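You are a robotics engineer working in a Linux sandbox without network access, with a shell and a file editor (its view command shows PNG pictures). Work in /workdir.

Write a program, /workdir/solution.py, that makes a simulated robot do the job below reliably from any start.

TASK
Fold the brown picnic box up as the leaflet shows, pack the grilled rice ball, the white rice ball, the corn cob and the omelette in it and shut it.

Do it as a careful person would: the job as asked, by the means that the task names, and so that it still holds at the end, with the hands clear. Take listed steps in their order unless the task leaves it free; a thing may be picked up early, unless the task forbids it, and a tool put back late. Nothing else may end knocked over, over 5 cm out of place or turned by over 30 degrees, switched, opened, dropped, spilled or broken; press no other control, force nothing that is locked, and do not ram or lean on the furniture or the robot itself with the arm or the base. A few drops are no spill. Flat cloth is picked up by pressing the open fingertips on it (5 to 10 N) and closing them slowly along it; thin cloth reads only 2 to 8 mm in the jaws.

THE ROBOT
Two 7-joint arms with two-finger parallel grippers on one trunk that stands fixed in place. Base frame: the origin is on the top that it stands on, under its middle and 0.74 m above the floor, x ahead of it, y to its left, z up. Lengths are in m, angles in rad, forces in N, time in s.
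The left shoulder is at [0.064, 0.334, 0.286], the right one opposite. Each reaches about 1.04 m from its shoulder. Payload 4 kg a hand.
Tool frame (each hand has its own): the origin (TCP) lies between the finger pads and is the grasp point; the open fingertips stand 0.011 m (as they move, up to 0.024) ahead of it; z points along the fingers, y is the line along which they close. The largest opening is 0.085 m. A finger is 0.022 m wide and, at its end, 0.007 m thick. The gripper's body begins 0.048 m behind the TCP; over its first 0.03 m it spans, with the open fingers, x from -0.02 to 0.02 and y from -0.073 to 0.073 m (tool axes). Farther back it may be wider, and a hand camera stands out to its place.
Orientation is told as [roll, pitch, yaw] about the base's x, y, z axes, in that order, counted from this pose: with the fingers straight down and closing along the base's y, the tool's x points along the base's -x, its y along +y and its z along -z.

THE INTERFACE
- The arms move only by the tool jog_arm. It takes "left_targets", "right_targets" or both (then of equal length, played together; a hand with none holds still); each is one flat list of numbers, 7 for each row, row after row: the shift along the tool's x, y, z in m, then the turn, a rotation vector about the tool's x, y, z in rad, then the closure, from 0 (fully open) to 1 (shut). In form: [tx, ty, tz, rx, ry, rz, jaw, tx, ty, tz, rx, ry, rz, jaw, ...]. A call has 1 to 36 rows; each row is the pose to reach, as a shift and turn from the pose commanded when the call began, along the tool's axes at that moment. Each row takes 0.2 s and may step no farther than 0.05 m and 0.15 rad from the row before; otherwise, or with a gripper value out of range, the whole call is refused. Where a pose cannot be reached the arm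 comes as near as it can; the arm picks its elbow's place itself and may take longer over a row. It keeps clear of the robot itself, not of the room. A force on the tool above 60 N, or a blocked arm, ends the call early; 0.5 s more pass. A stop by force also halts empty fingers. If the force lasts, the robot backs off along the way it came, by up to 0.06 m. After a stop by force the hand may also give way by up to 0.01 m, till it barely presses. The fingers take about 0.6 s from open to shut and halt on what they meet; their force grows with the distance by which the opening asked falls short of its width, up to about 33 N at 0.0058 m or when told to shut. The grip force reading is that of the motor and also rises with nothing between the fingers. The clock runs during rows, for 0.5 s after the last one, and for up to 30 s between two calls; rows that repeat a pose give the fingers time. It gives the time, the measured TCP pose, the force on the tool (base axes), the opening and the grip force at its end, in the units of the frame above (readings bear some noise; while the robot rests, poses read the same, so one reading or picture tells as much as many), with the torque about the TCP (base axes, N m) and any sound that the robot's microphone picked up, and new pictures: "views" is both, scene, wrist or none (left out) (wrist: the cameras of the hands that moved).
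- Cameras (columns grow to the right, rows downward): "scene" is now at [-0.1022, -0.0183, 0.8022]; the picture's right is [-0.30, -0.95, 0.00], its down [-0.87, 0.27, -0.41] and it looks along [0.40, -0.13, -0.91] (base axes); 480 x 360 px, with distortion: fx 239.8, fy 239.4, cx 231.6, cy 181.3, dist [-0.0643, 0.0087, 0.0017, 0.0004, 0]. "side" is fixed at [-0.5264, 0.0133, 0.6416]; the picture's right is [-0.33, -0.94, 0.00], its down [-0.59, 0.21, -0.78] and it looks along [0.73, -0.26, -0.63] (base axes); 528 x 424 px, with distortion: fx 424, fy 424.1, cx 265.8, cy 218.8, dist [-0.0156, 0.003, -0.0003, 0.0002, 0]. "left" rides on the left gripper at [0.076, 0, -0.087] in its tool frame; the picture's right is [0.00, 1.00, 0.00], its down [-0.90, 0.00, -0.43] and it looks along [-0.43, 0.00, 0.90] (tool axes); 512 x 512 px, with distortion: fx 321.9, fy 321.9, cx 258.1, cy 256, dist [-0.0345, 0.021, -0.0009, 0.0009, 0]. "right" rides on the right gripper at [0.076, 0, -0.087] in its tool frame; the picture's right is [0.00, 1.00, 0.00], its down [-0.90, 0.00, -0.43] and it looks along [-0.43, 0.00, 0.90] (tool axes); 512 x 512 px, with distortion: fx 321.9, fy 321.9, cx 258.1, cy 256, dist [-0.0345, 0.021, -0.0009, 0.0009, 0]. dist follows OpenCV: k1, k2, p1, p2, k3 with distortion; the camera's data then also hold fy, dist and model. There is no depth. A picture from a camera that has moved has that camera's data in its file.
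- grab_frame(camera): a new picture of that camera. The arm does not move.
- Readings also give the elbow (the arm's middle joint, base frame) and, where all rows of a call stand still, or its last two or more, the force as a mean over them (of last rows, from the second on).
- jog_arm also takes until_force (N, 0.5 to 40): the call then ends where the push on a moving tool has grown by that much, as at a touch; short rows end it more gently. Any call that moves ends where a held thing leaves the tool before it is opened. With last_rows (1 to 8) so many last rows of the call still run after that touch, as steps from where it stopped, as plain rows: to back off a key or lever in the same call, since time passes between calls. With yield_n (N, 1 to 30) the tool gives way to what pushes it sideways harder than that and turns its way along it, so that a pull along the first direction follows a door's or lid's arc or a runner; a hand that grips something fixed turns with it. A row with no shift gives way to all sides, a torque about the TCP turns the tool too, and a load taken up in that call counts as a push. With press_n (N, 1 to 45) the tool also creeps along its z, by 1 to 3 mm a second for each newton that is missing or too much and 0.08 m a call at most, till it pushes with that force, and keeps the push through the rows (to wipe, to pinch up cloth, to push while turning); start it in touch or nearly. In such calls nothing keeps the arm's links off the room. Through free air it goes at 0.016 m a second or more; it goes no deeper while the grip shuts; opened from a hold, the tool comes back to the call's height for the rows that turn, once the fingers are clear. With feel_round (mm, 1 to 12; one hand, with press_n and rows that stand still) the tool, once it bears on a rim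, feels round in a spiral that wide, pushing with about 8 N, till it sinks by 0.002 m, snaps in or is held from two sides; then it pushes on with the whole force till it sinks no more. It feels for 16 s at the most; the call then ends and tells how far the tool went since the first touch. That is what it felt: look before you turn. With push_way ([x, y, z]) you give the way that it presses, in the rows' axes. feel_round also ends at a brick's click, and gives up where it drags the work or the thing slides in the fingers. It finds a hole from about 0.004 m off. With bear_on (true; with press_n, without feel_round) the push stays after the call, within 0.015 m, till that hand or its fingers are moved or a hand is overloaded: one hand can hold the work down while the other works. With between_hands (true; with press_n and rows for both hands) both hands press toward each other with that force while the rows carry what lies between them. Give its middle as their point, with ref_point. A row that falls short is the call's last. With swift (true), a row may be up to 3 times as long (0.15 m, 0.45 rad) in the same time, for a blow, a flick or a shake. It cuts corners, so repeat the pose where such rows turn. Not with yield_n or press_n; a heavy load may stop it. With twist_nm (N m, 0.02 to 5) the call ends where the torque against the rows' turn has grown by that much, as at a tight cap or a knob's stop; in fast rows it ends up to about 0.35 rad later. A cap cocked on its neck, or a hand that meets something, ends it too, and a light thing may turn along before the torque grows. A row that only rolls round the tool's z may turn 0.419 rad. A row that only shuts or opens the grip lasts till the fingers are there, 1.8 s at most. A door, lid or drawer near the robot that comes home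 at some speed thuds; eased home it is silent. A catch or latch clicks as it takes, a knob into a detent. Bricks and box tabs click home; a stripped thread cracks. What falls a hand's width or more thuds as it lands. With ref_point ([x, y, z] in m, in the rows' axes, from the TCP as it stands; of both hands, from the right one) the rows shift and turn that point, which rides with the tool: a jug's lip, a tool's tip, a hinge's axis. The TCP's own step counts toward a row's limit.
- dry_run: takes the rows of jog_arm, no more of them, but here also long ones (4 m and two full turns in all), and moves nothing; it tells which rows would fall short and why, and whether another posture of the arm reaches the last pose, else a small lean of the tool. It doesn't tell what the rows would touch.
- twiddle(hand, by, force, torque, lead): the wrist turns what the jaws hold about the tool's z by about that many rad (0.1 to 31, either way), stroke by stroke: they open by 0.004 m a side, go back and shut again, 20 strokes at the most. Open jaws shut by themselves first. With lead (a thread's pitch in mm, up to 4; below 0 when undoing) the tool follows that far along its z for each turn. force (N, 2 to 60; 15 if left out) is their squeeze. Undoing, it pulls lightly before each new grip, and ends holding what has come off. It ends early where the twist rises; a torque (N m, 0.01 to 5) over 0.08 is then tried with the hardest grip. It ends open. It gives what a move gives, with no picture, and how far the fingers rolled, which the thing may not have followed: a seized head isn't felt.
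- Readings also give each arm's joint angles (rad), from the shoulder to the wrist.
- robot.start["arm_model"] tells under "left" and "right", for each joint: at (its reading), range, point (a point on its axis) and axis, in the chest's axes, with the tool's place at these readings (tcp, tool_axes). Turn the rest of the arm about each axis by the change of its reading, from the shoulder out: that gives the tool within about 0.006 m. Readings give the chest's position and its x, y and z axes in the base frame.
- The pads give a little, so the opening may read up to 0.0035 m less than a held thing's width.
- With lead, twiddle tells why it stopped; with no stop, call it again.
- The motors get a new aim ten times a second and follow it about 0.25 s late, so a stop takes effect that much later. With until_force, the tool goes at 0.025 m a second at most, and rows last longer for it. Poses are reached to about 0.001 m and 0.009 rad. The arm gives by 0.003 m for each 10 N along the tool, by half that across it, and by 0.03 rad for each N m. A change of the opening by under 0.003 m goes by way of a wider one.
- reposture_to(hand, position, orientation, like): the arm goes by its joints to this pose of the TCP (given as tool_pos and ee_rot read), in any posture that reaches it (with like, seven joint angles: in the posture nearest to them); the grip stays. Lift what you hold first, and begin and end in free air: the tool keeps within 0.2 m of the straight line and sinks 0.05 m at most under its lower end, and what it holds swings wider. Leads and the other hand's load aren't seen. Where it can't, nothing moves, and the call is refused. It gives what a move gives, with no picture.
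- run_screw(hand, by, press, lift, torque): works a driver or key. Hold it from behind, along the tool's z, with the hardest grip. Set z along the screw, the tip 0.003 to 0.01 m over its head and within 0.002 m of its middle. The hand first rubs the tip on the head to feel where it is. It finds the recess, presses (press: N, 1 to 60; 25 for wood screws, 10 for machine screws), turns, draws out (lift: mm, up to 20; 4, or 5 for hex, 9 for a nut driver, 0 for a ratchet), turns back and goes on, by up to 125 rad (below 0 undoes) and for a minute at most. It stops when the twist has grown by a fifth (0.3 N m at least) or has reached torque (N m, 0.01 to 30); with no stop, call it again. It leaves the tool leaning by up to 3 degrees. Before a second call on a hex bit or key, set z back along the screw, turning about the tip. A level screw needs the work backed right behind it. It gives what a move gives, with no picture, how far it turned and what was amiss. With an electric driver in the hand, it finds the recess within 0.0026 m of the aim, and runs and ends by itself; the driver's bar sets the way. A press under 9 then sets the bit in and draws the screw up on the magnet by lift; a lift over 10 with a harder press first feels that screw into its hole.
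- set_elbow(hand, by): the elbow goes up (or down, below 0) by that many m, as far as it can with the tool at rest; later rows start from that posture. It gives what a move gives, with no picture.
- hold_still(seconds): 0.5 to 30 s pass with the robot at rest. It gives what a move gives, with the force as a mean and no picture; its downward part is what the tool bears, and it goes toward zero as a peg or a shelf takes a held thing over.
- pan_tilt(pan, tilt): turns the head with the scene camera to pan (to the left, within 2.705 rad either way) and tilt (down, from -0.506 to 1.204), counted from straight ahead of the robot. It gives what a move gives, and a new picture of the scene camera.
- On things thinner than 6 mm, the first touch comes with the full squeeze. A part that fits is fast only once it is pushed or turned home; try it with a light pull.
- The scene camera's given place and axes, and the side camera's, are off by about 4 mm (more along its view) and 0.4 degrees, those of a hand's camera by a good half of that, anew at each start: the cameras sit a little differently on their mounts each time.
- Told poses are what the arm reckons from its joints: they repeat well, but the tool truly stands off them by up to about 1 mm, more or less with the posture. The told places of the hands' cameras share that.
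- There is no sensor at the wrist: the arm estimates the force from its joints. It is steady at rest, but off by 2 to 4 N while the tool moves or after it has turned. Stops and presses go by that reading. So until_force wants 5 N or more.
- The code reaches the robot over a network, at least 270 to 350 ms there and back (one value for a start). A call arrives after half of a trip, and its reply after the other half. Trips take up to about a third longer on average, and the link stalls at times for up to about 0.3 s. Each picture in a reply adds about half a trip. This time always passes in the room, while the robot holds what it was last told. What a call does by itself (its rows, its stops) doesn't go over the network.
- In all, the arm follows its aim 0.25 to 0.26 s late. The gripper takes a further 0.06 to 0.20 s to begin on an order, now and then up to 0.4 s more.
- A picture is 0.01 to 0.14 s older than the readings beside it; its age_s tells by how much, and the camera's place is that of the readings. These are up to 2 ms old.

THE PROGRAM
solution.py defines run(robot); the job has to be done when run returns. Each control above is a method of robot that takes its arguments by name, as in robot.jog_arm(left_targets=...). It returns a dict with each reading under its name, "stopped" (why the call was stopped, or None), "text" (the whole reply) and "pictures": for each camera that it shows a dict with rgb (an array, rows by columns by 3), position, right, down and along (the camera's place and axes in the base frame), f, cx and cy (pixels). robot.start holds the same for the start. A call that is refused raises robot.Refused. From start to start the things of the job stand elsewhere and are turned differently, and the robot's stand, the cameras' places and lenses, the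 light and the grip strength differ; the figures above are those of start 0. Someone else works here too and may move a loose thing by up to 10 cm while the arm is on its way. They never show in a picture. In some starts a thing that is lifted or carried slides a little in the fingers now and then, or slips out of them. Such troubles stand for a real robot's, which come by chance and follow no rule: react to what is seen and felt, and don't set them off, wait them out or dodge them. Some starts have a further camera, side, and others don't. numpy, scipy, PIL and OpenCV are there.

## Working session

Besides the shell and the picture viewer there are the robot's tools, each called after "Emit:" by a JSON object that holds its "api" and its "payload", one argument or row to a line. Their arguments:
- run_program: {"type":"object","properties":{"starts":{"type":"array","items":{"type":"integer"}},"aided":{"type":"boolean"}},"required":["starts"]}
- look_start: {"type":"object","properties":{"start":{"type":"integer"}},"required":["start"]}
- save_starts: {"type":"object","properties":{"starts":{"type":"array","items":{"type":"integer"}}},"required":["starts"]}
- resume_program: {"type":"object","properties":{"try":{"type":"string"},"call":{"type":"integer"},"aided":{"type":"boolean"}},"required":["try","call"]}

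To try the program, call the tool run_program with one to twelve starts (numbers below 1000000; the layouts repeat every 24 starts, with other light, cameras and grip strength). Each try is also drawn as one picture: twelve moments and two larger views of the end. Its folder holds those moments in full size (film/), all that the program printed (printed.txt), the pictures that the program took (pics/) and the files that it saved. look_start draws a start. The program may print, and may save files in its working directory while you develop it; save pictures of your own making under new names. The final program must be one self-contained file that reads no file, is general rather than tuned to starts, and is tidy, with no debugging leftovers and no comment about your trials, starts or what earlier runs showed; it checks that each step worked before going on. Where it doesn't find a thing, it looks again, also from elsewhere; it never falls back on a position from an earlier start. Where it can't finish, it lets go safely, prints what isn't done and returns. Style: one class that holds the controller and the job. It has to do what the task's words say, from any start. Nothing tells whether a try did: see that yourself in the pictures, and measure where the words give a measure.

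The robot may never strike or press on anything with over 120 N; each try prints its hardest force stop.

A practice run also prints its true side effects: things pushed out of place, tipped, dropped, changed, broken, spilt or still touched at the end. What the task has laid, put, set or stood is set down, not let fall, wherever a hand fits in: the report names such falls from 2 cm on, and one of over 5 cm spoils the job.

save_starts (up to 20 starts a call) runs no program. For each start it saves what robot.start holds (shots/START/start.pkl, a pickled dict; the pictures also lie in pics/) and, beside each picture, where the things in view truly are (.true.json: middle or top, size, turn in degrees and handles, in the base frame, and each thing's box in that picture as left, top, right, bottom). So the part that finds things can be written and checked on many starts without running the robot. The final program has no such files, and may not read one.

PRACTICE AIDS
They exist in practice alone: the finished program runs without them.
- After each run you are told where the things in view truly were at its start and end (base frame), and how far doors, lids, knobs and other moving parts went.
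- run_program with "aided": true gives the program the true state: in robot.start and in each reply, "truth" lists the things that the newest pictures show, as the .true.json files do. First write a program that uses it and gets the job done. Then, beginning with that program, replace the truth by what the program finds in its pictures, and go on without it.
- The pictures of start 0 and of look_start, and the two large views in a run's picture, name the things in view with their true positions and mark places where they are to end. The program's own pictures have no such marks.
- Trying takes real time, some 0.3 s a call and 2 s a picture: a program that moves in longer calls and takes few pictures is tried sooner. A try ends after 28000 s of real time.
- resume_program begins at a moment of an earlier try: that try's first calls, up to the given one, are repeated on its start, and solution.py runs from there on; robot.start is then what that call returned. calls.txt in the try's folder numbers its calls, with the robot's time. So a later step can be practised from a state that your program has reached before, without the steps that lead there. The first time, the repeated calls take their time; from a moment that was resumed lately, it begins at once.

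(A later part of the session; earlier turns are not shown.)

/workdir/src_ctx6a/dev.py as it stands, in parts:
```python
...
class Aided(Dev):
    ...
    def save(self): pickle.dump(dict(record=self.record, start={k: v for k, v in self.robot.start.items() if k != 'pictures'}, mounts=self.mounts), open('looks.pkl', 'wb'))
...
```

```bash
cd /workdir && cat src/c_ctrl.py | sed -n 1,480p
```

```text
class PicnicPacker:
    def __init__(self, robot):
        self.robot = robot
        self.reading = robot.start
        self.arms = {hand: self.upright_arm(robot.start["arm_model"][hand]) for hand in HANDS}
        self.aim = {hand: self.tool(hand) for hand in HANDS}
        self.opening = {hand: min(self.reading[hand + "_gripper_width"], MAX_OPENING) for hand in HANDS}
        cameras = {name: camera_frame(robot.start["pictures"][name]) for name in CAMERAS}
        self.mounts = {hand: np.linalg.inv(self.tool(hand)) @ cameras[hand] for hand in HANDS}
        self.head = cameras["scene"]
        self.eyes, self.spent = [], []
        self.random = np.random.default_rng(0)
        self.table = self.leaflet = self.board = self.box = self.chart = None
        self.angles = {}
        self.foods, self.packed, self.lost = {}, {}, {}
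        self.pending = [name for stage in STAGES for name in stage]
        self.holder = self.tried = None
        self.clicks = 0
        self.errors, self.trust = 0 * CAMERA_DOUBT, np.diag(CAMERA_DOUBT.ravel() ** -2)

    # ---------------------------------------------------------------- kinematics

    def upright_arm(self, model):
        """The arm's joint points, axis signs and tool pose with all joints at zero."""
        frame, points, signs = pose(self.reading["chest position"]), [], []
        for point, axis, angle in zip(model["point"], unit(np.array(model["axis"])), model["at"]):
            points.append(placed(frame, point))
            signs.append(np.sign((frame[:3, :3] @ axis).sum()))
            axes = turn(axis, -np.degrees(angle))
            frame = frame @ pose(point - axes @ point, axes)
        tool = frame @ pose(model["tcp"], np.array(model["tool_axes"]).T)
        return {"points": np.array(points + [tool[:3, 3]]), "signs": np.array(signs),
                "axes": np.round(tool[:3, :3]), "range": np.array(model["range"])}

    def forward(self, hand, joints):
        """Tool poses, joint points and joint axes for a batch of joint angles."""
        arm, count = self.arms[hand], len(joints)
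        x, y, z = (np.tile(axis, (count, 1)) for axis in np.eye(3))
        at = np.tile(arm["points"][0], (count, 1))
        cos, sin = np.cos(joints), np.sin(joints) * arm["signs"]
        points, axes = [], []
        for i, link in enumerate(np.diff(arm["points"], axis=0)):
            c, s = cos[:, i, None], sin[:, i, None]
            points.append(at)
            axes.append((y if i % 2 else z) * arm["signs"][i])
            if i % 2:
                z, x = c * z + s * x, c * x - s * z
            else:
                x, y = c * x + s * y, c * y - s * x
            at = at + link[0] * x + link[1] * y + link[2] * z
        tools = np.tile(np.eye(4), (count, 1, 1))
        tools[:, :3, :3], tools[:, :3, 3] = np.stack([x, y, z], -1) @ arm["axes"], at
        return tools, np.stack(points, 1), np.stack(axes, 1)

    def postures(self, hand, tools):
        """Rough joint angles for the tool poses at several elbow places, and the pose that each is for."""
        arm = self.arms[hand]
        heights = arm["points"][:, 2]
        upper, fore, wrist = np.diff(heights[[1, 3, 5, 7]])
        shoulder = np.append(arm["points"][0, :2], heights[1])
        spans = tools[:, :3, 3] - wrist * tools[:, :3, 2] - shoulder
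        lengths = np.linalg.norm(spans, axis=1)
        near = np.flatnonzero((lengths > 0.24) & (lengths < upper + fore - 0.002))
        which, swivel, branch = (grid.ravel() for grid in np.meshgrid(near, [0.05, -.4, .4, -.8, .8], [1, -1]))
        line, length = unit(spans[which]), lengths[which, None]
        up = unit(EZ - line * line[:, 2:])
        along = (upper ** 2 - fore ** 2 + length ** 2) / (2 * length)
        elbow = line * along + np.sqrt(upper ** 2 - along ** 2) * (
            up * np.cos(swivel)[:, None] + np.cross(line, up) * np.sin(swivel)[:, None])
        joints = np.zeros((len(which), 7))
        if len(which):
            joints[:, 0] = np.arctan2(branch * elbow[:, 1], branch * elbow[:, 0])
            joints[:, 1] = branch * np.arccos(elbow[:, 2] / upper)
            so_far = Rotation.from_euler("ZY", joints[:, :2])
            forearm = so_far.inv().apply(unit(spans[which] - elbow))
            joints[:, 2], joints[:, 3] = np.arctan2(forearm[:, 1], forearm[:, 0]), np.arccos(forearm[:, 2])
            so_far = so_far * Rotation.from_euler("ZY", joints[:, 2:4])
            rest = so_far.inv().as_matrix() @ tools[which, :3, :3] @ arm["axes"].T
            joints[:, 4] = np.arctan2(rest[:, 1, 2], rest[:, 0, 2])
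            joints[:, 5] = np.arccos(np.clip(rest[:, 2, 2], -1, 1))
            joints[:, 6] = np.arctan2(rest[:, 2, 1], -rest[:, 2, 0])
        natural = np.abs(joints[:, 2]) < 1.9
        return (joints * arm["signs"])[natural], which[natural]

    def tracked(self, hand, joints, tools):
        """Where the joints end when the tool is jogged to the poses, and whether it gets there freely."""
        for share in (0.5, 1, 1, 1):
            now, points, axes = self.forward(hand, joints)
            twist = np.cross(now[:, :3, :3], tools[:, :3, :3], axis=1).sum(2) / 2
            miss = np.concatenate([tools[:, :3, 3] - now[:, :3, 3], twist], 1)
            columns = np.concatenate([np.cross(axes, now[:, None, :3, 3] - points), axes], 2)
            square = np.swapaxes(columns, 1, 2) @ columns + 1e-5 * np.eye(6)
            joints = joints + share * (columns @ np.linalg.solve(square, miss[..., None]))[..., 0]
        return joints, (np.linalg.norm(miss, axis=1) < 0.004) & (self.joint_room(hand, joints) > 0)

    def joint_room(self, hand, joints):
        low, high = self.arms[hand]["range"].T
        return np.minimum(joints - low - [.06, .06, .06, .25, .06, .06, .06], high - 0.04 - joints).min(-1)

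    # ---------------------------------------------------------------- obstacles

    def spheres(self, hand, joints, openings):
        tools, points, _ = self.forward(hand, joints)
        return np.concatenate([hand_spheres(tools, openings), link_spheres(points)], 1)

    def present_spheres(self, hand):
        return self.spheres(hand, self.joints(hand)[None], self.opening[hand])[0]

    def column(self, hand):
        """Spheres that cover the fixed foot of an arm, up to its shoulder."""
        x, y, _ = self.arms[hand]["points"][0]
        return np.array([[x, y, z, r] for z, r in ((.02, .052), (.06, .052), (.1, .05), (.14, .05), (.18, .052),
                                                   (.23, .06), (.285, .068))])

    def columns(self):
        return np.concatenate([self.column(hand) for hand in HANDS] + [POST[:1]])

    def loose_things(self, with_board=True):
        """Blocks for the leaflet, and for the board and the foods that are not yet packed."""
        blocks = []
        if self.leaflet is not None:
            sheet = self.leaflet @ pose(axes=turn(EX, LEAFLET_SLOPE))
            blocks += [block(sheet, (-.212, 0, -.01), (.212, .3, .002)),
                       block(self.leaflet, (-.212, .09, 0), (.212, .2, .17)),
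                       block(self.leaflet, (-.212, 0, 0), (.212, .2, .001))]
        if with_board and self.board is not None:
            blocks += [(self.board, BOARD), *map(food_block, self.foods.values())]
        return blocks

    def other_foods(self, name, box):
        """Blocks for all known foods but this one, with the box in the given place."""
        return ([food_block(food) for other, food in self.foods.items() if other != name]
                + [food_block(food, box) for other, food in self.packed.items() if other != name])

    def surroundings(self, with_board=True):
        """Blocks for the table top, the camera post, the furniture round the table and what stands on it."""
        blocks = [block(np.eye(4), (-2, -2, -1), (2, 2, 0))] + post_blocks()
        if self.table is not None:
            blocks += [block(self.table, (-2, -2, -1), (2, -.85, 2)), block(self.table, (.35, -2, -1), (2, 2, .37)),
                       block(self.table, (.41, -2, 0), (2, 2, .7)), block(self.table, (-.02, -.9, -1), (.35, -.66, .4))]
        return blocks + self.loose_things(with_board)

    def chart_table(self):
        """Chart the room that there is at each spot of the table: to the edge, and for flat, raised and tall card."""
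        cells = np.stack(np.meshgrid(CHART, CHART, 0, 0, indexing="ij"), -1)[:, :, 0]
        edge = (TABLE_HALF - np.abs(cells[:, :, 0, :2])).min(-1)
        cells[..., :3] = placed(self.table, cells[..., :3])
        flat = block_gap(cells, self.loose_things())
        cells[..., 2] = 0.04
        raised = np.minimum(flat, sphere_gap(cells, self.columns()))
        cells[..., 2] = 0.08
        self.chart = np.array([edge, flat, raised, np.minimum(raised, block_gap(cells, post_blocks()))], np.float32)

    def box_room(self, spots, yaw, points):
        """Room round these points of the card with the box at each of the spots (x, y), turned by the yaw.

        Points below the card are those that the table has to bear.
        """
        layer = np.digitize(points[:, 2], [-CARD, 2 * CARD, WALL + 2 * CARD])
        origins = ((spots - self.table[:2, 3]) @ self.table[:2, :2]).astype(np.float32)
        offsets = (points @ turn(EZ, yaw - yaw_of(self.table)).T).astype(np.float32)
        row, column = (np.clip((origins[..., k, None] + offsets[:, k] - CHART[0]) / (CHART[1] - CHART[0]) + 0.5,
                               0, len(CHART) - 1).astype(int) for k in (0, 1))
        return self.chart[layer, row, column].min(-1)

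    def hand_gap(self, spheres, blocks):
        """Room round the hand; its pads may touch the table, which is the first block."""
        above = (spheres[..., PADS:, 2] - spheres[..., PADS:, 3]).min(-1, initial=1) + 0.015
        return np.minimum(np.minimum(block_gap(spheres, blocks[1:]), sphere_gap(spheres, self.columns())), above)

    def link_gap(self, hand, links, blocks):
        return np.minimum(block_gap(links, blocks), sphere_gap(links, self.column(OTHER[hand])))

    # ---------------------------------------------------------------- planning

    def within_reach(self, hand, tools):
        """Which of the tool poses the hand can take, judged roughly."""
        joints, which = self.postures(hand, tools)
        if len(which):
            spheres, blocks = self.spheres(hand, joints, MAX_OPENING / 2), self.surroundings(False)
            which = which[np.min([self.joint_room(hand, joints), self.hand_gap(spheres[:, :-LINKS], blocks),
                                  self.link_gap(hand, spheres[:, -LINKS:], blocks)], axis=0) > 0]
        return np.isin(np.arange(len(tools)), which)

    def moves(self, strokes, frame, hands=HANDS, with_board=True):
        """All ways to play one of these strokes (of equal length, given in the frame), best first.

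        Moves like those spent since the last step was done count as worse.
        """
        if not strokes:
            return []
        blocks = self.surroundings(with_board)
        tools = frame @ np.array([stroke.poses for stroke in strokes])
        covers = hand_spheres(tools, np.array([stroke.openings for stroke in strokes]))
        room = self.hand_gap(covers, blocks).min(1)
        clear = np.flatnonzero(room > MARGIN)
        found = []
        for hand in hands:
            joints, which = self.postures(hand, tools[clear, 0])
            which = clear[which]
            gap, chain, links = room[which], np.zeros((len(which), 0, 7)), np.zeros((len(which), 0, LINKS, 4))
            for k in range(tools.shape[1]):
                if not len(which):
                    break
                joints, good = self.tracked(hand, joints, tools[which, k])
                now = link_spheres(self.forward(hand, joints)[1])
                gap = np.minimum(gap, self.link_gap(hand, now, blocks))
                good &= gap > MARGIN
                chain, links = np.append(chain, joints[:, None], 1)[good], np.append(links, now[:, None], 1)[good]
                joints, which, gap = joints[good], which[good], gap[good]
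            if len(which):
                costs = (crowding(gap) + 2 * np.maximum(0.2 - self.joint_room(hand, chain).min(1), 0)
                         + 0.15 * joint_span(chain[:, 0], self.joints(hand))
                         + 0.7 * sum(joint_span(chain[:, 0], move.joints[0]) < 0.1
                                     for move in self.spent if move.hand == hand))
                whole = np.concatenate([covers[which], links], 2)
                found += [Move(hand, strokes[i]._replace(poses=tools[i]), chain[n], whole[n],
                               costs[n] + strokes[i].penalty) for n, i in enumerate(which)]
        return sorted(found, key=lambda move: move.cost)

    @staticmethod
    def pair(works, holds, along=0 * EZ, keys=slice(None), margin=ARM_MARGIN):
        """The best plan from one hand's working moves and the other's holding moves, or None.

        The hands should be in line along the given direction. The hold lasts for these keys of the working move.
        """
        best = None
        holds = holds[:40] + holds[40::len(holds) // 200 + 1]
        resting = np.array([move.spheres[-1] for move in holds])
        spots = np.array([move.stroke.poses[-1][:3, 3] for move in holds])
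        for work in works[:10] + works[10::len(works) // 25 + 1]:
            bound = best.cost if best else np.inf
            askew = np.abs((spots - work.stroke.poses[1][:3, 3]) @ along)
            costs = work.cost + np.array([move.cost for move in holds]) + (askew / 0.04) ** 2
            alive = np.flatnonzero((costs < bound) & (askew < 0.045))
            gaps, meanwhile = np.full(len(alive), 1.0), work.spheres[keys]
            for k in sorted(range(len(meanwhile)), key=lambda k: (k % 4, -k)):
                gaps = np.minimum(gaps, sphere_gap(resting[alive], meanwhile[k]))
                keep = (gaps > margin) & (costs[alive] + crowding(gaps) < bound)
                alive, gaps = alive[keep], gaps[keep]
            totals = costs[alive] + crowding(gaps)
            for n in np.argsort(totals):
                if sphere_gap(holds[alive[n]].spheres, meanwhile[[0, -1]]).min() > margin:
                    best = Plan(totals[n], work, holds[alive[n]])
                    break
        return best

    def relay(self, works, holds, reliefs):
        """The best plan in which the other hand first holds and later relieves the working one, or None."""
        late = reliefs and self.pair(works, reliefs, keys=slice(9, None), margin=ARM_MARGIN / 2)
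        early = late and self.pair([late.work._replace(cost=late.cost - 0.3)], holds, keys=slice(7))
        return early._replace(relief=late.hold) if early else None

    def route(self, hand, first, last, other):
        """Joint waypoints from first to last past all obstacles and the other arm's spheres, or None."""
        blocks = self.surroundings()
        if self.box is not None:
            blocks += panel_blocks(self.box, self.angles)

        def gaps(joints):
            spheres = self.spheres(hand, joints, self.opening[hand])
            fist, links = spheres[:, :-LINKS], spheres[:, -LINKS:]
            folded = np.linalg.norm(fist[:, :, None, :3] - links[:, None, :4, :3], axis=-1) - fist[:, :, None, 3]
            return np.min([self.hand_gap(fist, blocks), self.link_gap(hand, links, blocks),
                           sphere_gap(spheres, other), folded.min((1, 2)) - 0.055,
                           fist[..., 2].min(1) - 0.04], axis=0)

        ends = gaps(np.array([first, last])) - 0.004

        def advance(a, b):
            """The joint angles up to which the line from a to b is free."""
            line = np.linspace(a, b, int(joint_span(a, b) / 0.015) + 2)
            need = np.minimum(ends[0] + 0.05 * joint_span(line, first), ends[1] + 0.05 * joint_span(line, last))
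            blocked = np.flatnonzero(gaps(line) <= np.minimum(need, 0.03))
            return line[max(blocked[0] - 2, 0)] if len(blocked) else b

        if ends[1] < 0:
            return None
        way = [first, last] if advance(first, last) is last else self.explore(hand, first, last, advance)
        for _ in range(2 if way else 0):
            way = [q for a, b in zip(way, way[1:]) for q in np.linspace(a, b, 3, endpoint=False)] + way[-1:]
            short, i = way[:1], 0
            while i < len(way) - 1:
                i = next((k for k in range(len(way) - 1, i + 1, -1) if advance(way[i], way[k]) is way[k]), i + 1)
                short.append(way[i])
            way = short[::-1]
        return way

    def explore(self, hand, first, last, advance):
        """Joint waypoints found by growing a random tree from each end till the two meet, or None."""
        low, high = self.arms[hand]["range"].T
        chains, tips = [[[first]], [[last]]], [first[None], last[None]]
        for attempt in range(ROUTE_TRIES):
            near = [first + self.random.random() * (last - first), self.random.choice(tips[attempt % 2])]
            target = near[attempt % 4 // 2] + self.random.normal(size=7) * self.random.uniform(.2, 1)
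            target = np.clip(target, low + .1, high - .1)
            for side, stride in ((attempt % 2, 0.25), (1 - attempt % 2, 1)):
                chain = chains[side][joint_span(tips[side], target).argmin()]
                share = stride / joint_span(chain[-1], target)
                tip = advance(chain[-1], target if share > 1 else chain[-1] + (target - chain[-1]) * share)
                if stride == 1 and tip is target:
                    return (chain + chains[1 - side][-1][::-1])[::-1 if side else 1]
                if joint_span(chain[-1], tip) < 0.04:
                    break
                chains[side].append(chain + [tip])
                tips[side], target = np.append(tips[side], [tip], 0), tip
        return None

    # ---------------------------------------------------------------- moving

    def tool(self, hand):
        axes = Rotation.from_euler("xyz", self.reading[hand + "_ee_rot"]).as_matrix() @ FINGERS_DOWN
        return pose(self.reading[hand + "_tool_pos"], axes)

    def joints(self, hand):
        return np.array(self.reading[hand + "_joint angles"])

    def force(self, hand):
        return np.array(self.reading[hand + "_ft_force"])

    def jog(self, hand, poses, openings=None, rows=1, partner=None, **options):
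        """Take the tool through the poses in straight lines, and the other through the partner poses.

        Returns why it stopped early, if it did.
        """
        openings = np.broadcast_to(self.opening[hand] if openings is None else openings, len(poses))
        ways = {hand: poses} if partner is None else {hand: poses, OTHER[hand]: partner}
        steps, before, width = [], self.aim, self.opening[hand]
        for k, (opening, least) in enumerate(zip(openings, np.broadcast_to(rows, len(poses)))):
            legs = {side: shift_and_turn(before[side], way[k]) for side, way in ways.items()}
            count = max(least, *(int(max(np.linalg.norm(leg[:3]) / 0.025, np.linalg.norm(leg[3:]) / 0.12)) + 1
                                 for leg in legs.values()))
            for share in np.arange(1, count + 1) / count:
                goals = {side: before[side] @ pose(leg[:3] * share, Rotation.from_rotvec(leg[3:] * share).as_matrix())
                         for side, leg in legs.items()}
                steps.append((goals, width + share * (opening - width)))
            before, width = steps[-1]
        for first in range(0, len(steps), 36):
            targets = {side + "_targets": [] for side in ways}
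            for goals, self.opening[hand] in steps[first:first + 36]:
                for side, goal in goals.items():
                    targets[side + "_targets"] += [*shift_and_turn(self.aim[side], goal).tolist(),
                                                   float(np.clip(1 - self.opening[side] / MAX_OPENING, 0, 1))]
            self.reading = self.robot.jog_arm(**targets, **options)
            self.aim.update(goals)
            self.clicks += str(self.reading.get("heard")).count("click")
            if self.reading["stopped"] or "out of reach" in self.reading["text"]:
                self.aim.update({side: self.tool(side) for side in (HANDS if self.reading["stopped"] else ways)})
                return self.reading["stopped"] or "out of reach"
        return None

    def set_opening(self, hand, opening):
        if abs(opening - self.opening[hand]) > 1e-4:
            self.opening[hand] = opening
            self.jog(hand, [self.aim[hand]])

    def follow(self, hand, way):
        """Drive the joints through the waypoints in short legs, and tell whether they kept to them."""
        for a, b in zip(way, way[1:]):
            for joints in np.linspace(a, b, int(joint_span(a, b) / 0.4) + 2)[1:]:
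                goal = self.forward(hand, joints[None])[0][0]
                tilt = Rotation.from_matrix(goal[:3, :3] @ FINGERS_DOWN).as_euler("xyz")
                try:
                    self.reading = self.robot.reposture_to(hand=hand, position=goal[:3, 3].tolist(),
                                                           orientation=tilt.tolist(), like=joints.tolist())
                except self.robot.Refused:
                    return False
                self.aim[hand] = goal
                if self.reading["stopped"]:
                    self.aim = {side: self.tool(side) for side in HANDS}
                    raise Trouble(f"the {hand} arm did not arrive ({self.reading['stopped']})")
                if np.abs(self.joints(hand) - joints).max() > 0.2:
                    return False
        return True

    def rest_posture(self, hand, *others):
        """Joint angles that hold the hand high up, out of the view and clear of the other arm and these spheres."""
        others = np.concatenate([spheres.reshape(-1, 4) for spheres in (self.present_spheres(OTHER[hand]), *others)])
        blocks = self.surroundings()
        sign = self.arms[hand]["signs"][0]
        choices = np.array([[sign * swing, lean, 0, 1.5, 0, 1.4, self.joints(hand)[6]]
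                            for swing in np.linspace(-2.6, 2.6, 27) for lean in (-0.3, -0.1, 0.1)])
        spheres = self.spheres(hand, choices, MAX_OPENING)
        room = np.minimum(block_gap(spheres, blocks), sphere_gap(spheres, others))
        outward = sign * choices[:, 0] * np.sign(self.arms[hand]["points"][0, 1])
        return choices[np.argmax(30 * np.minimum(room, 0.07) - np.abs(outward - 0.7))]

    def travel(self, goals, attempts=4):
        """Bring each hand to its joint angles, setting one arm aside first where they block each other."""
        orders = [[(hand, goals[hand]) for hand in order] for order in itertools.permutations(goals)]
        orders += [[(OTHER[legs[0][0]], self.rest_posture(OTHER[legs[0][0]]))] + legs for legs in orders
                   if not self.holder]
        for legs in orders:
            at, ways = {hand: self.joints(hand) for hand in HANDS}, []
            for hand, goal in legs:
                other = self.spheres(OTHER[hand], at[OTHER[hand]][None], self.opening[OTHER[hand]])
                way = self.route(hand, at[hand], goal, other)
                if way is None:
                    break
                ways.append((hand, way))
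                at[hand] = goal
            else:
                astray = next((hand for hand, way in ways if not self.follow(hand, way)), None)
                if astray is None:
                    return None
                if attempts == 1:
                    raise NoWay("an arm will not take the planned posture")
                if attempts == 2:
                    self.travel({astray: self.rest_posture(astray)}, 1)
                return self.travel(goals, attempts - 1)
        raise NoWay("there is no clear way for the arms")

    def reach(self, *moves):
        """Bring the hands to the starts of their moves; a hand without one keeps out of the way."""
        self.spent += moves
        goals = {move.hand: move.joints[0] for move in moves}
        idle = OTHER[moves[0].hand]
        if idle not in goals and (sphere_gap(self.present_spheres(idle), moves[0].spheres) < 0.05
                                  or self.tool(idle)[2, 3] < 0.33):
            goals = {idle: self.rest_posture(idle, moves[0].spheres), **goals}
        for move in moves:
            self.set_opening(move.hand, min(move.stroke.openings[0], self.opening[move.hand]))
        self.travel(goals)
        for move in moves:
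            self.set_opening(move.hand, move.stroke.openings[0])

    def ease_to(self, hand, goal):
        """Move the hand gently to a pose on the way to which it should touch nothing."""
        stopped = self.jog(hand, [goal], rows=3, until_force=TOUCH_FORCE)
        if stopped:
            raise Trouble(f"the {hand} hand met something ({stopped})")

    def back_out(self, hand):
        """Draw a hand that stands close to an obstacle away from it by the shortest straight way."""
        ways = [self.table[:3, :3] @ turn(EZ, bearing)[0] for bearing in range(0, 360, 45)] + [EZ]
        goals = np.array([pose(way * length) for length in np.arange(0, .3, .01) for way in ways]) @ self.tool(hand)
        nearest = np.argmax(self.hand_gap(hand_spheres(goals, self.opening[hand]), self.surroundings()) > 0.025)
        if nearest:
            self.ease_to(hand, goals[nearest])

    def press_down(self, hand, force, unloaded=0):
        """Make the fingertips press straight down on what they touch with about this force."""
        tools, points, axes = self.forward(hand, self.joints(hand)[None])
        levers = np.cross(axes[0], tools[0, :3, 3] - points[0])
        give = TOOL_GIVE * np.eye(3) + JOINT_GIVE * levers.T @ levers
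        limit = MAX_LEAD
        for _ in range(4):
            excess = self.force(hand) - unloaded - force * EZ
            lead = self.aim[hand][:3, 3] - self.tool(hand)[:3, 3]
            wanted = lead + 0.9 * give @ excess
            step = unit(wanted) * min(np.linalg.norm(wanted), limit) - lead
            if np.linalg.norm(excess) < 3.5 or np.linalg.norm(step) < 0.001:
                return
            stopped = self.jog(hand, [pose(step) @ self.aim[hand]] * 2, rows=2)
            if stopped and "blocked" not in stopped:
                raise Trouble(f"the {hand} hand could not press down")
            limit *= 0.75 if stopped else 1

    def touch_down(self, hand, contact, force):
        """Bring the fingertips gently to a pose of contact and press there with this force."""
        self.ease_to(hand, pose(EZ * 0.004) @ contact)
        unloaded = self.force(hand)
        self.jog(hand, [contact], rows=2)
        lever = WRIST_LEVER * np.linalg.norm(contact[:2, 2])
        self.press_down(hand, min(force, WRIST_TORQUE / (lever + 1e-3)), unloaded)

    def play(self, move, first=1, last=None, shift=np.eye(4)):
        """Play a stretch of a move's stroke, shifted by as much as its object has since moved."""
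        poses, openings, rows, _ = move.stroke
        stopped = self.jog(move.hand, shift @ poses[first:last], openings[first:last], rows[first:last])
        if stopped:
            raise Trouble(f"the {move.hand} hand was stopped ({stopped})")
```

View /workdir/runs/070_start175/film.png

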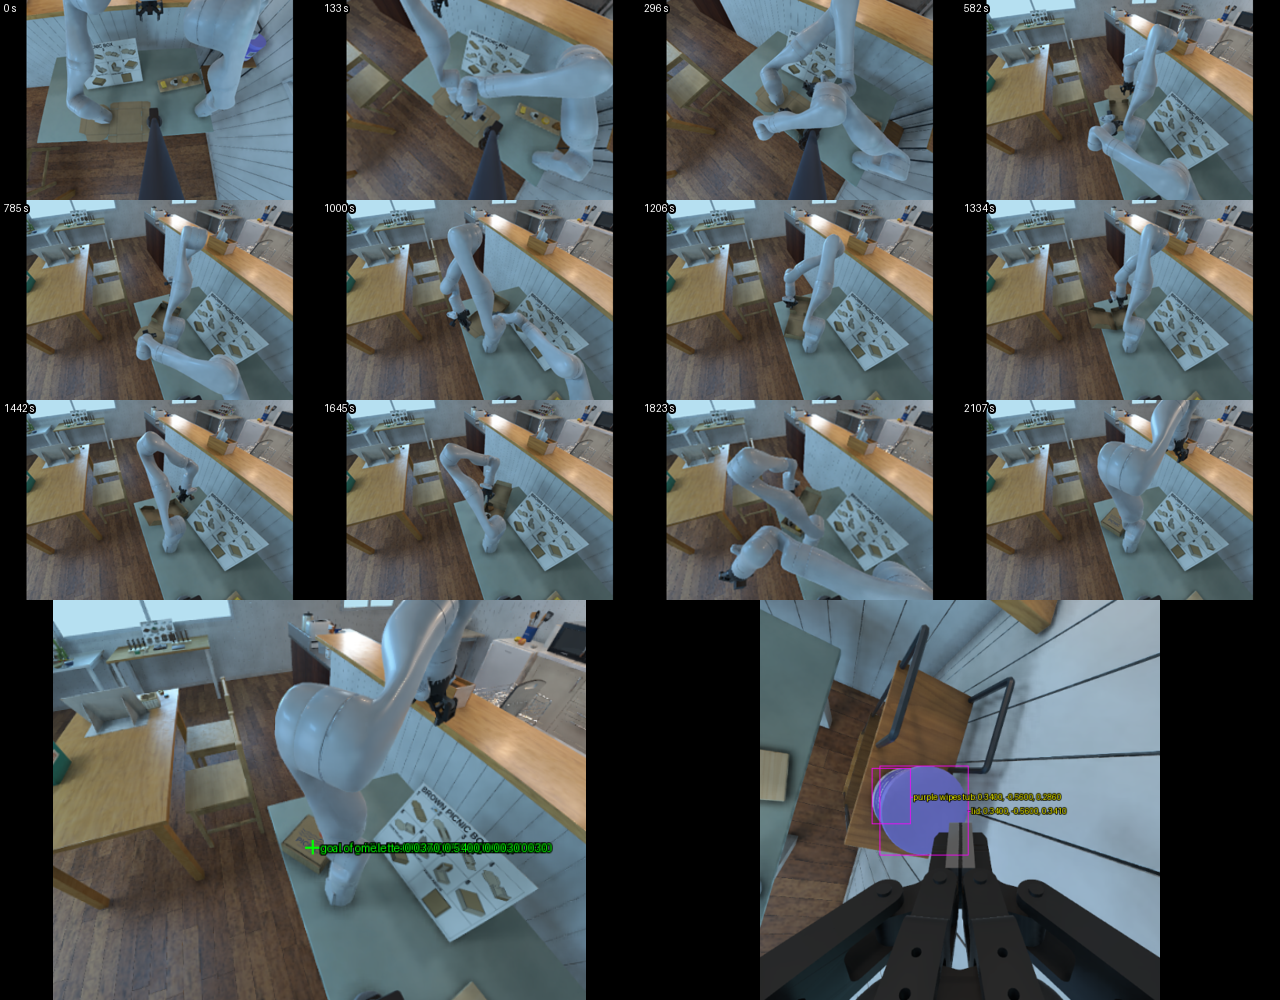

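```bash
cd /workdir && cat > ends.py <<'EOF'
import sys, glob, os
from PIL import Image, ImageDraw
runs = sorted(glob.glob(f'runs/{sys.argv[1]}_start*'))
W, H = 400, 400
im = Image.new('RGB', (W*4, H*((len(runs)+3)//4)))
for k, r in enumerate(runs):
    pics = sorted(glob.glob(r+'/pics/*.png'), key=lambda p: int(os.path.basename(p).split('_')[0]))
    hand = [p for p in pics if 'scene' not in p and 'side' not in p]
    p = hand[-1] if len(sys.argv) < 3 else [p for p in pics if 'scene' in p][-1]
    t = Image.open(p).convert('RGB'); t.thumbnail((W, H))
    ImageDraw.Draw(t).text((4, 4), r.split('_')[-1] + ' ' + os.path.basename(p) + ' of ' + os.path.basename(pics[-1]), fill=(255, 255, 0))
    im.paste(t, (W*(k % 4), H*(k//4)))
im.save('ends.png')
EOF
python3 ends.py 070; awk '{print $1,$2,$4}' runs/070_start175/calls.txt | awk '{if($3==p){n++}else{if(p=="reposture_to"&&n>11)print s,t,n; n=1;s=$1;t=$2};p=$3}'; head -3 runs/070_start175/calls.txt; cat runs/070_start175/printed.txt
```

```text
649 1739.1 18
694 1835.3 15
717 1884.9 14
739 1936.5 12
1 2.6 s pan_tilt
2 5.0 s pan_tilt
3 7.5 s pan_tilt
Trying again: an arm will not take the planned posture.
Trying again: an arm will not take the planned posture.
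Trying again: an arm will not take the planned posture.
Trying again: an arm will not take the planned posture.
Trying again: an arm will not take the planned posture.
```

View /workdir/ends.png

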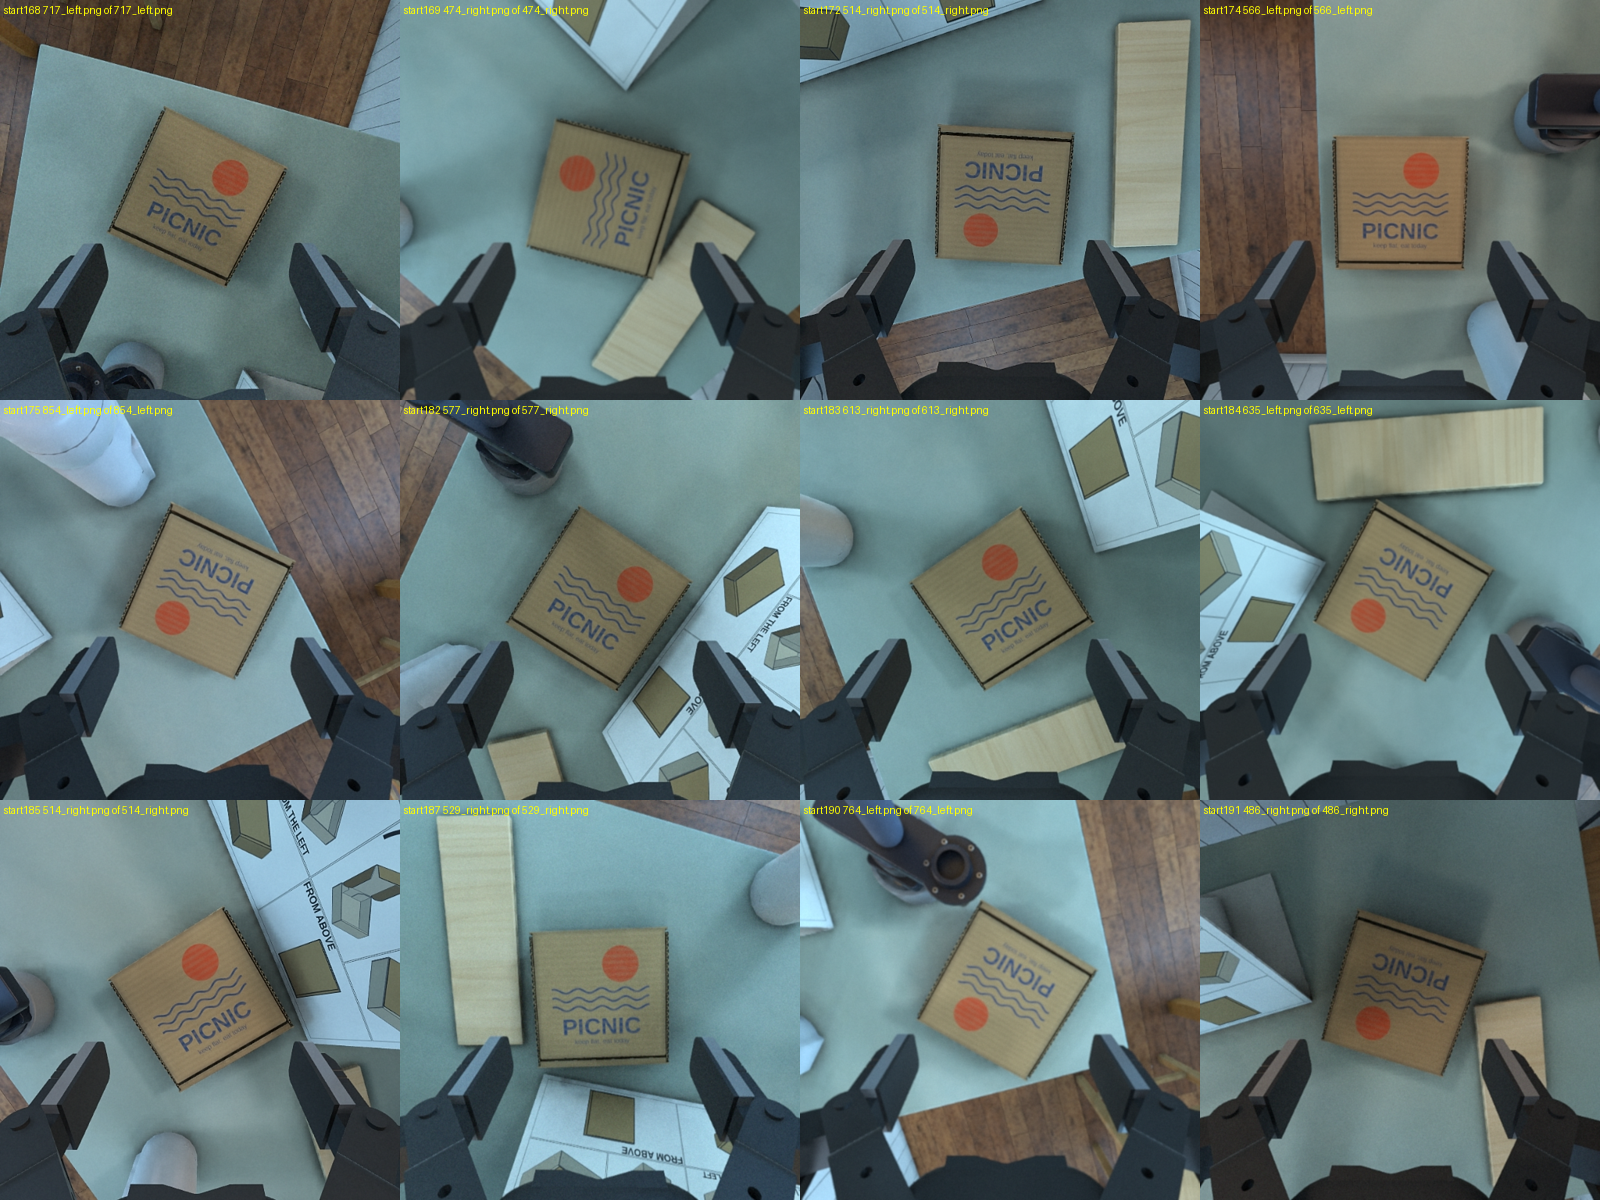

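```bash
cd /workdir && python3 - <<'EOF'
import numpy as np
E={168:((-0.196,0.236,34),[(-0.215,0.19),(-0.197,0.295),(-0.145,0.228),(-0.249,0.253)]),
169:((0.407,-0.29,75),[(0.444,-0.257),(0.379,-0.24),(0.43,-0.337),(0.356,-0.316)]),
172:((0.325,-0.427,117),[(0.371,-0.448),(0.337,-0.375),(0.268,-0.412),(0.308,-0.479)]),
174:((0.216,0.122,180),[(0.18,0.155),(0.177,0.079),(0.258,0.157),(0.252,0.078)]),
175:((0.035,0.539,-55),[(0.058,0.596),(-0.012,0.555),(0.031,0.485),(0.092,0.533)]),
182:((0.185,-0.123,-3),[(0.217,-0.161),(0.139,-0.149),(0.149,-0.074),(0.224,-0.086)]),
183:((0.338,-0.279,63),[(0.385,-0.258),(0.347,-0.327),(0.28,-0.293),(0.319,-0.227)]),
184:((0.222,0.027,1),[(0.262,-0.004),(0.186,-0.007),(0.262,0.074),(0.187,0.071)]),
185:((0.239,-0.13,1),[(0.203,-0.165),(0.274,-0.158),(0.199,-0.085),(0.278,-0.088)]),
187:((0.359,-0.33,152),[(0.341,-0.276),(0.37,-0.388),(0.302,-0.352),(0.406,-0.321)]),
190:((-0.196,0.09,0),[(-0.157,0.056),(-0.232,0.057),(-0.236,0.137),(-0.158,0.132)]),
191:((0.511,-0.25,102),[(0.541,-0.201),(0.551,-0.279),(0.474,-0.3),(0.463,-0.221)])}
for s,((x,y,a),f) in E.items():
    c,n=np.cos(np.radians(a)),np.sin(np.radians(a))
    print(s, int(np.abs((np.array(f)-[x,y])@np.array([[c,-n],[n,c]])).max()*1000), end=' | ')
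EOF
echo; sed -n 630,790p runs/070_start175/calls.txt | awk '{printf "%s:%s:%s ", $1,$2,substr($4,1,4); if(NF>4){for(i=5;i<=NF;i++)printf "%s ",$i}} END{print ""}'; echo; grep -v -E "^[0-9]+ [0-9.]+ s [a-z_]+$" runs/070_start183/calls.txt | head; cat src/dev.py | sed -n 1,135p | head -120; cat ea.py; cat mkres.py
```

```text
168 49 | 169 42 | 172 43 | 174 43 | 175 51 | 182 47 | 183 45 | 184 46 | 185 45 | 187 46 | 190 47 | 191 46 | 
630:1685.6:jog_ 631:1687.2:jog_ 632:1687.5:grab 633:1687.9:grab 634:1689.3:grab 635:1703.7:jog_ 636:1709.2:repo 637:1714.7:repo 638:1717.9:jog_ 639:1719.3:jog_ 640:1719.5:grab 641:1720.0:grab 642:1727.6:jog_ 643:1728.8:jog_ 644:1730.2:jog_ 645:1730.5:grab 646:1730.9:grab 647:1734.0:jog_ 648:1735.4:jog_ 649:1739.1:repo 650:1741.1:repo 651:1743.2:repo 652:1745.3:repo 653:1747.4:repo 654:1749.5:repo 655:1755.4:repo 656:1757.2:repo 657:1759.7:repo 658:1761.7:repo 659:1763.8:repo 660:1766.6:repo 661:1770.1:repo 662:1772.2:repo 663:1775.0:repo 664:1777.2:repo 665:1779.2:repo 666:1781.4:repo 667:1783.1:jog_ 668:1784.3:jog_ 669:1786.2:jog_ 670:1787.6:jog_ 671:1789.0:jog_ 672:1791.0:jog_ 673:1792.7:jog_ 674:1793.9:jog_ 675:1797.9:repo 676:1799.9:repo 677:1802.0:repo 678:1804.0:repo 679:1806.2:repo 680:1809.5:repo 681:1811.5:repo 682:1814.3:repo 683:1816.3:repo 684:1818.0:repo 685:1819.8:repo 686:1821.5:jog_ 687:1822.7:jog_ 688:1824.7:jog_ 689:1826.1:jog_ 690:1827.3:jog_ 691:1829.4:jog_ 692:1831.1:jog_ 693:1832.5:jog_ 694:1835.3:repo 695:1839.8:repo 696:1842.4:repo 697:1844.8:repo 698:1846.5:repo 699:1848.5:repo 700:1850.5:repo 701:1852.6:repo 702:1855.3:repo 703:1859.0:repo 704:1861.2:repo 705:1864.0:repo 706:1866.1:repo 707:1867.6:repo 708:1869.1:repo 709:1870.8:jog_ 710:1872.2:jog_ 711:1874.2:jog_ 712:1875.5:jog_ 713:1876.7:jog_ 714:1879.5:jog_ 715:1880.9:jog_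 716:1882.1:jog_ 717:1884.9:repo 718:1889.3:repo 719:1892.2:repo 720:1894.0:repo 721:1896.1:repo 722:1898.3:repo 723:1901.0:repo 724:1903.0:repo 725:1908.1:repo 726:1909.9:repo 727:1912.6:repo 728:1914.7:repo 729:1916.9:repo 730:1919.5:repo 731:1921.2:jog_ 732:1922.3:jog_ 733:1924.3:jog_ 734:1925.7:jog_ 735:1927.1:jog_ 736:1929.1:jog_ 737:1930.6:jog_ 738:1931.8:jog_ 739:1936.5:repo 740:1938.4:repo 741:1940.3:repo 742:1942.3:repo 743:1944.3:repo 744:1946.3:repo 745:1949.1:repo 746:1952.1:repo 747:1954.5:repo 748:1956.8:repo 749:1959.1:repo 750:1961.3:repo 751:1963.1:jog_ 752:1964.4:jog_ 753:1965.8:jog_ 754:1967.8:jog_ 755:1969.3:jog_ 756:1972.1:repo 757:1974.8:repo 758:1977.6:repo 759:1980.6:repo 760:1983.5:repo 761:1986.5:repo 762:1987.8:repo 763:1990.8:jog_ 764:1991.1:grab 765:1991.6:grab 766:1992.1:grab 767:1996.3:jog_ 768:2001.8:jog_ 769:2003.8:jog_ 770:2007.6:repo 771:2009.6:repo 772:2011.7:repo 773:2013.4:repo 774:2015.3:repo 775:2017.2:repo 776:2019.1:repo 777:2020.9:repo 778:2023.2:repo 779:2024.9:repo 780:2028.1:jog_ 781:2030.3:repo 782:2033.0:repo 783:2035.2:repo 784:2037.0:repo 785:2039.4:repo 786:2041.0:jog_ 787:2044.8:jog_ 788:2046.5:jog_ 789:2048.3:jog_ 790:2049.7:jog_ 


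import re, pickle, time, copy, sys, base64
np.set_printoptions(precision=3, suppress=True, linewidth=200)
TN = {'front wall': 'front', 'wall top': 'ridge', 'inner wall': 'inner', 'back wall': 'back', 'lid flap': 'flap',
      'left lid wing': 'left wing', 'right lid wing': 'right wing'}
LAY = LAYOUTS_HERE
def true_state(things):
    T = {t['name']: t for t in things}
    ang = {TN.get(n[17:], n[17:]): t['now'] for n, t in T.items() if 'now' in t and n.startswith('brown')}
    b = T.get('brown picnic box')
    if b is None: return None, ang, T
    A, B = [[0, 0]], [b['centre'][:2]]
    for n, t in T.items():
        k = TN.get(n[17:], n[17:])
        if 'pivot' in t and k in PANELS:
            p = PANELS[k].parent; ok = True
            while p != 'floor': ok &= p in ang; p = PANELS[p].parent
            if ok and 'wing' not in k:
                A.append(placed(panel_frames(ang)[PANELS[k].parent], PANELS[k].hinge)[:2]); B.append(t['pivot'][:2])
    A, B = np.array(A, float), np.array(B); yaw = b['yaw']
    if len(A) > 2:
        a, c = A - A.mean(0), B - B.mean(0)
        yaw = np.degrees(np.arctan2((a[:, 0] * c[:, 1] - a[:, 1] * c[:, 0]).sum(), (a * c).sum()))
    c = B.mean(0) - turn(EZ, yaw)[:2, :2] @ A.mean(0)
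    if 'back' not in ang and 'lid' in ang:
        p = placed(np.linalg.inv(flat_pose(*c, yaw)), T['brown picnic box lid']['pivot']); ang['back'] = np.degrees(np.arctan2(p[2] - .0016, p[1] - .0866))
    return flat_pose(*c, yaw), ang, T
def short(ang): return ' '.join(f"{''.join(w[0] for w in k.split()) if ' ' in k else k}={v:.0f}" for k, v in sorted(ang.items()) if abs(v) > 1)
def fp(b): return f"({b[0,3]*1000:.1f},{b[1,3]*1000:.1f},{yaw_of(b):.1f})"
ARM = ARM_HERE
def true_food(name, t):
    a = np.radians(np.arange(0, 360, 10)); ring = np.stack([np.cos(a), np.sin(a)], 1)
    if 'rice' in name:
        o = np.concatenate([ring * .0095 + .0208 * np.array([np.cos(b), np.sin(b)]) for b in np.radians([90, 210, 330])])
        o = cv2.convexHull(o.astype(np.float32))[:, 0].astype(float)
    elif 'corn' in name: o = ring * .0235
    else: o = np.array([[-1, -1], [1, -1], [1, 1], [-1, 1]]) * [.026, .017]
    return Food(pose((*t['centre'][:2], t['foot_top_z'][0]), turn(EZ, t['yaw'])) @ pose((0, -.0045 * ('rice' in name), 0)), o, t['foot_top_z'][1] - t['foot_top_z'][0], None, 0)
class Tap:
    def __init__(s, r): s.r, s.n, s.start, s.Refused, s.heard, s.trace = r, 0, r.start, r.Refused, [], []
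    def __getattr__(s, k):
        f = getattr(s.r, k)
        def g(**a):
            s.n += 1; fr, who = sys._getframe(1), []
            while fr: who.append(fr.f_code.co_name); me = fr.f_locals.get('self') if len(who) == 1 else me; fr = fr.f_back
            s.trace.append(dict(n=s.n, k=k, a=a, who=who[:5], aim=dict(getattr(me, 'aim', {})), box=getattr(me, 'box', None))); out = f(**a)
            s.trace[-1].update(out={x: v for x, v in out.items() if x not in ('pictures', 'truth', 'text')}, text=' | '.join(l for l in out.get('text', '').splitlines() if not re.match(r'(left_|right_|chest|head|clock)', l))[:900], true=true_state(out.get('truth', []))[:2])
            s.heard += [f"{s.n}:{out['text'][out['text'].index('heard'):][:40].splitlines()[0]}"] if 'heard' in out['text'] else []
            s.heard += [f"{s.n}:STOP {out['stopped'].split(':')[-1][:40]}"] if out.get('stopped') else []
            return out
        return g
def abbr(n): return ''.join(w[0] for w in n.split()) if ' ' in n else n[:5]
def off(a, b, sym=360):
    e = place_of(np.linalg.inv(b) @ a); return f"({e[0]*1000:.0f},{e[1]*1000:.0f},{(e[2] + sym / 2) % sym - sym / 2:.1f})"
class Dev(PicnicPacker):
    def __init__(self, robot):
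        if 'arm_model' not in robot.start: robot.start['arm_model'] = ARM
        for c in CAMERAS:
            if c not in robot.start.setdefault('pictures', {}): robot.start['pictures'].update(robot.grab_frame(camera=c)['pictures'])
        super().__init__(robot)
    def layout(self, i):
        L = LAY[i % 24]
        self.table, self.leaflet, self.board, self.box = (flat_pose(*L[k]) for k in ('table', 'leaflet', 'board', 'box'))
    def describe(self, m):
        R = self.box[:3, :3].T @ m.stroke.poses[1][:3, :3]; p = placed(np.linalg.inv(self.box) @ m.stroke.poses[1], [0, 0, .024]) * 1000
        return f"{m.hand[0]}({p[0]:.0f},{p[1]:.0f})z({R[0,2]:.1f},{R[1,2]:.1f})x({R[0,0]:.1f},{R[1,0]:.1f})"
STATE = 'table leaflet board box angles foods packed pending tried errors trust'.split()
class Logged(Dev):
    """the real program, with a log (log.txt) that compares its beliefs with the truth when that is given"""
    stepwise = {}; step = None
    def __init__(self, robot):
        super().__init__(Tap(robot)); self.things = []; self.record = []; self.batch = []; self.t0 = time.time(); self.lines = []; self.states = {}
    def log(self, text):
        self.lines.append(' '.join([f"#{self.robot.n}", text] + self.robot.heard)); self.robot.heard.clear()
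    def view(self, reply, name):
        self.things += reply.get('truth', []); pic = dict(reply['pictures'][name]); pic['rgb'] = cv2.imencode('.png', pic['rgb'])[1]
        self.batch.append(dict(name=name, pic=pic, joints={h: self.joints(h) for h in HANDS}, opening=dict(self.opening), call=self.robot.n))
        return super().view(reply, name)
    def state(self): return copy.deepcopy({k: {n: tuple(f[:3]) for n, f in getattr(self, k).items()} if k in ('foods', 'packed') else getattr(self, k) for k in STATE})
    def digest(self, what, before):
        box, ang, T = true_state(self.things)
        if self.batch: self.record.append(dict(what=what, views=self.batch, T=T, box=box, ang=ang, angles={**self.angles, **ang}, before=before, after=self.state(), step=self.step))
        self.things, self.batch = [], []; self.T = {**getattr(self, 'T', {}), **T}
        return box, ang
    def fitted_box(self, views, *a):
        f = super().fitted_box(views, *a); self.fits.append(f"{''.join(v.name[0] for v in views)} m{f.match:.2f} s{f.score:.0f} d{f.doubt[:2].max() * 1000:.1f}"); return f
    def fitted_creases(self, views, fit, chain):
        f, lead = super().fitted_creases(views, fit, chain); self.fits[-1] += f" [{','.join('%.0f' % x for x in slopes_of(f.angles, chain))} m{f.match:.2f} l{lead:.0f}]"; return f, lead
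    def measure_box(self, slack, *a, **kw):
        before, self.fits = self.state(), []
        try: super().measure_box(slack, *a, **kw)
        finally:
            box, ang = self.digest('check' if before['tried'] else 'measure', before); n = before['tried']
            self.log(f"  r{len(self.record) - 1} {'FIRM' if slack is FIRM else 'loose'} {' / '.join(self.fits)} moved{off(self.box, before['box'])}" + (f" err{off(self.box, box)} " if box is not None else ' ')
                     + short({k: v for k, v in ang.items() if abs(v - self.angles.get(k, 0)) > 7 or n and k in sum(crease_chains(n)[0], ())}))
    def note_food(self, name, *a):
        before = self.state(); self.spotted = None; ok = super().note_food(name, *a); self.digest('food', before); f, form = self.spotted or (None, None)
        if f: self.log(f"  r{len(self.record) - 1} {abbr(name)} {'ok' if ok else 'NO'} m{f.match:.2f} sh{f.share:.2f} z{f.frame[2, 3] * 1000:.0f} h{form.height * 1000:.0f}" + (f" err{off(f.frame, true_food(name, self.T[name]).frame, 2 * FORMS[name][0].turns or 1e-3)} tilt {self.T[name].get('tilt')}" if name in self.T else '')
                       + (f" in{fp(np.linalg.inv(self.box) @ f.frame)}" if ok and self.in_box(name) else ''))
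        return ok
    def spot_food(self, *a): self.spotted = super().spot_food(*a); return self.spotted
    def survey(self):
        self.log('SURVEY'); super().survey(); T = self.T
        self.log(f"  table{fp(self.table)} leaflet{fp(self.leaflet)} board{fp(self.board)} " + (f"errs {off(self.leaflet, flat_pose(*T['leaflet']['centre'][:2], T['leaflet']['yaw']) @ pose((0, -.0965, 0)))}" if 'leaflet' in T else '')
                 + (f" {off(self.board, flat_pose(*T['pale serving board']['centre'][:2], T['pale serving board']['yaw']), 180)}" if 'pale serving board' in T else ''))
    def check_grip(self, name, move):
        self.log(f"  w{self.reading[move.hand + '_gripper_width'] * 1000:.1f}/{move.stroke.openings[2] * 1000:.1f} g{self.reading[move.hand + '_grip_force']:.0f}"); super().check_grip(name, move)
    def choose(self, names):
        self.states[self.robot.n] = self.state(); self.step = None; n, p = super().choose(names); self.step = n; self.states[self.robot.n] = self.state()
        self.log(f"{abbr(n).upper()} {p.cost:.1f} {self.describe(p.work)} {self.describe(p.hold) if p.hold else ''} at{fp(self.box)} t{time.time() - self.t0:.0f}"); return n, p
    def lay_flat(self, name): self.log('LAYFLAT'); super().lay_flat(name)
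    def pack(self, name, plan): self.log("TIDY" * (sys._getframe(1).f_code.co_name == "tidy") + "  goal" + fp(np.linalg.inv(self.box) @ plan.work.stroke.poses[-3] @ np.linalg.inv(plan.work.stroke.poses[1]) @ self.foods[name].frame)); super().pack(name, plan)
    def shift_box(self, way):
        self.log(f"SHIFT {len(way)} to {fp(flat_pose(*way[-1]))} t{time.time() - self.t0:.0f}"); super().shift_box(way)
    def free_hands(self): self.log(f"TROUBLE {sys.exc_info()[1]}"); super().free_hands()
    def play(self, move, first=1, last=None, shift=np.eye(4)):
        n = len(move.stroke.poses)
        if self.step not in self.stepwise or n < 5: return super().play(move, first, last, shift)
        for k in range(n)[first:last]:
            super().play(move, k, k + 1, shift)


def run(robot):
    global MAX_SETBACKS
    MAX_SETBACKS = 4
    Logged(robot).do_job()
"""mkres.py RUN CALL body.py : build a resume solution"""
import pickle,base64,sys,os
S=pickle.load(open(f'runs/{sys.argv[1]}/states.pkl','rb'))[int(sys.argv[2])]
open('v/res.py','w').write(f"\nSAVED={base64.b64encode(pickle.dumps(S))!r}\n"+open(sys.argv[3]).read()); os.system('./mk v/res.py')
```

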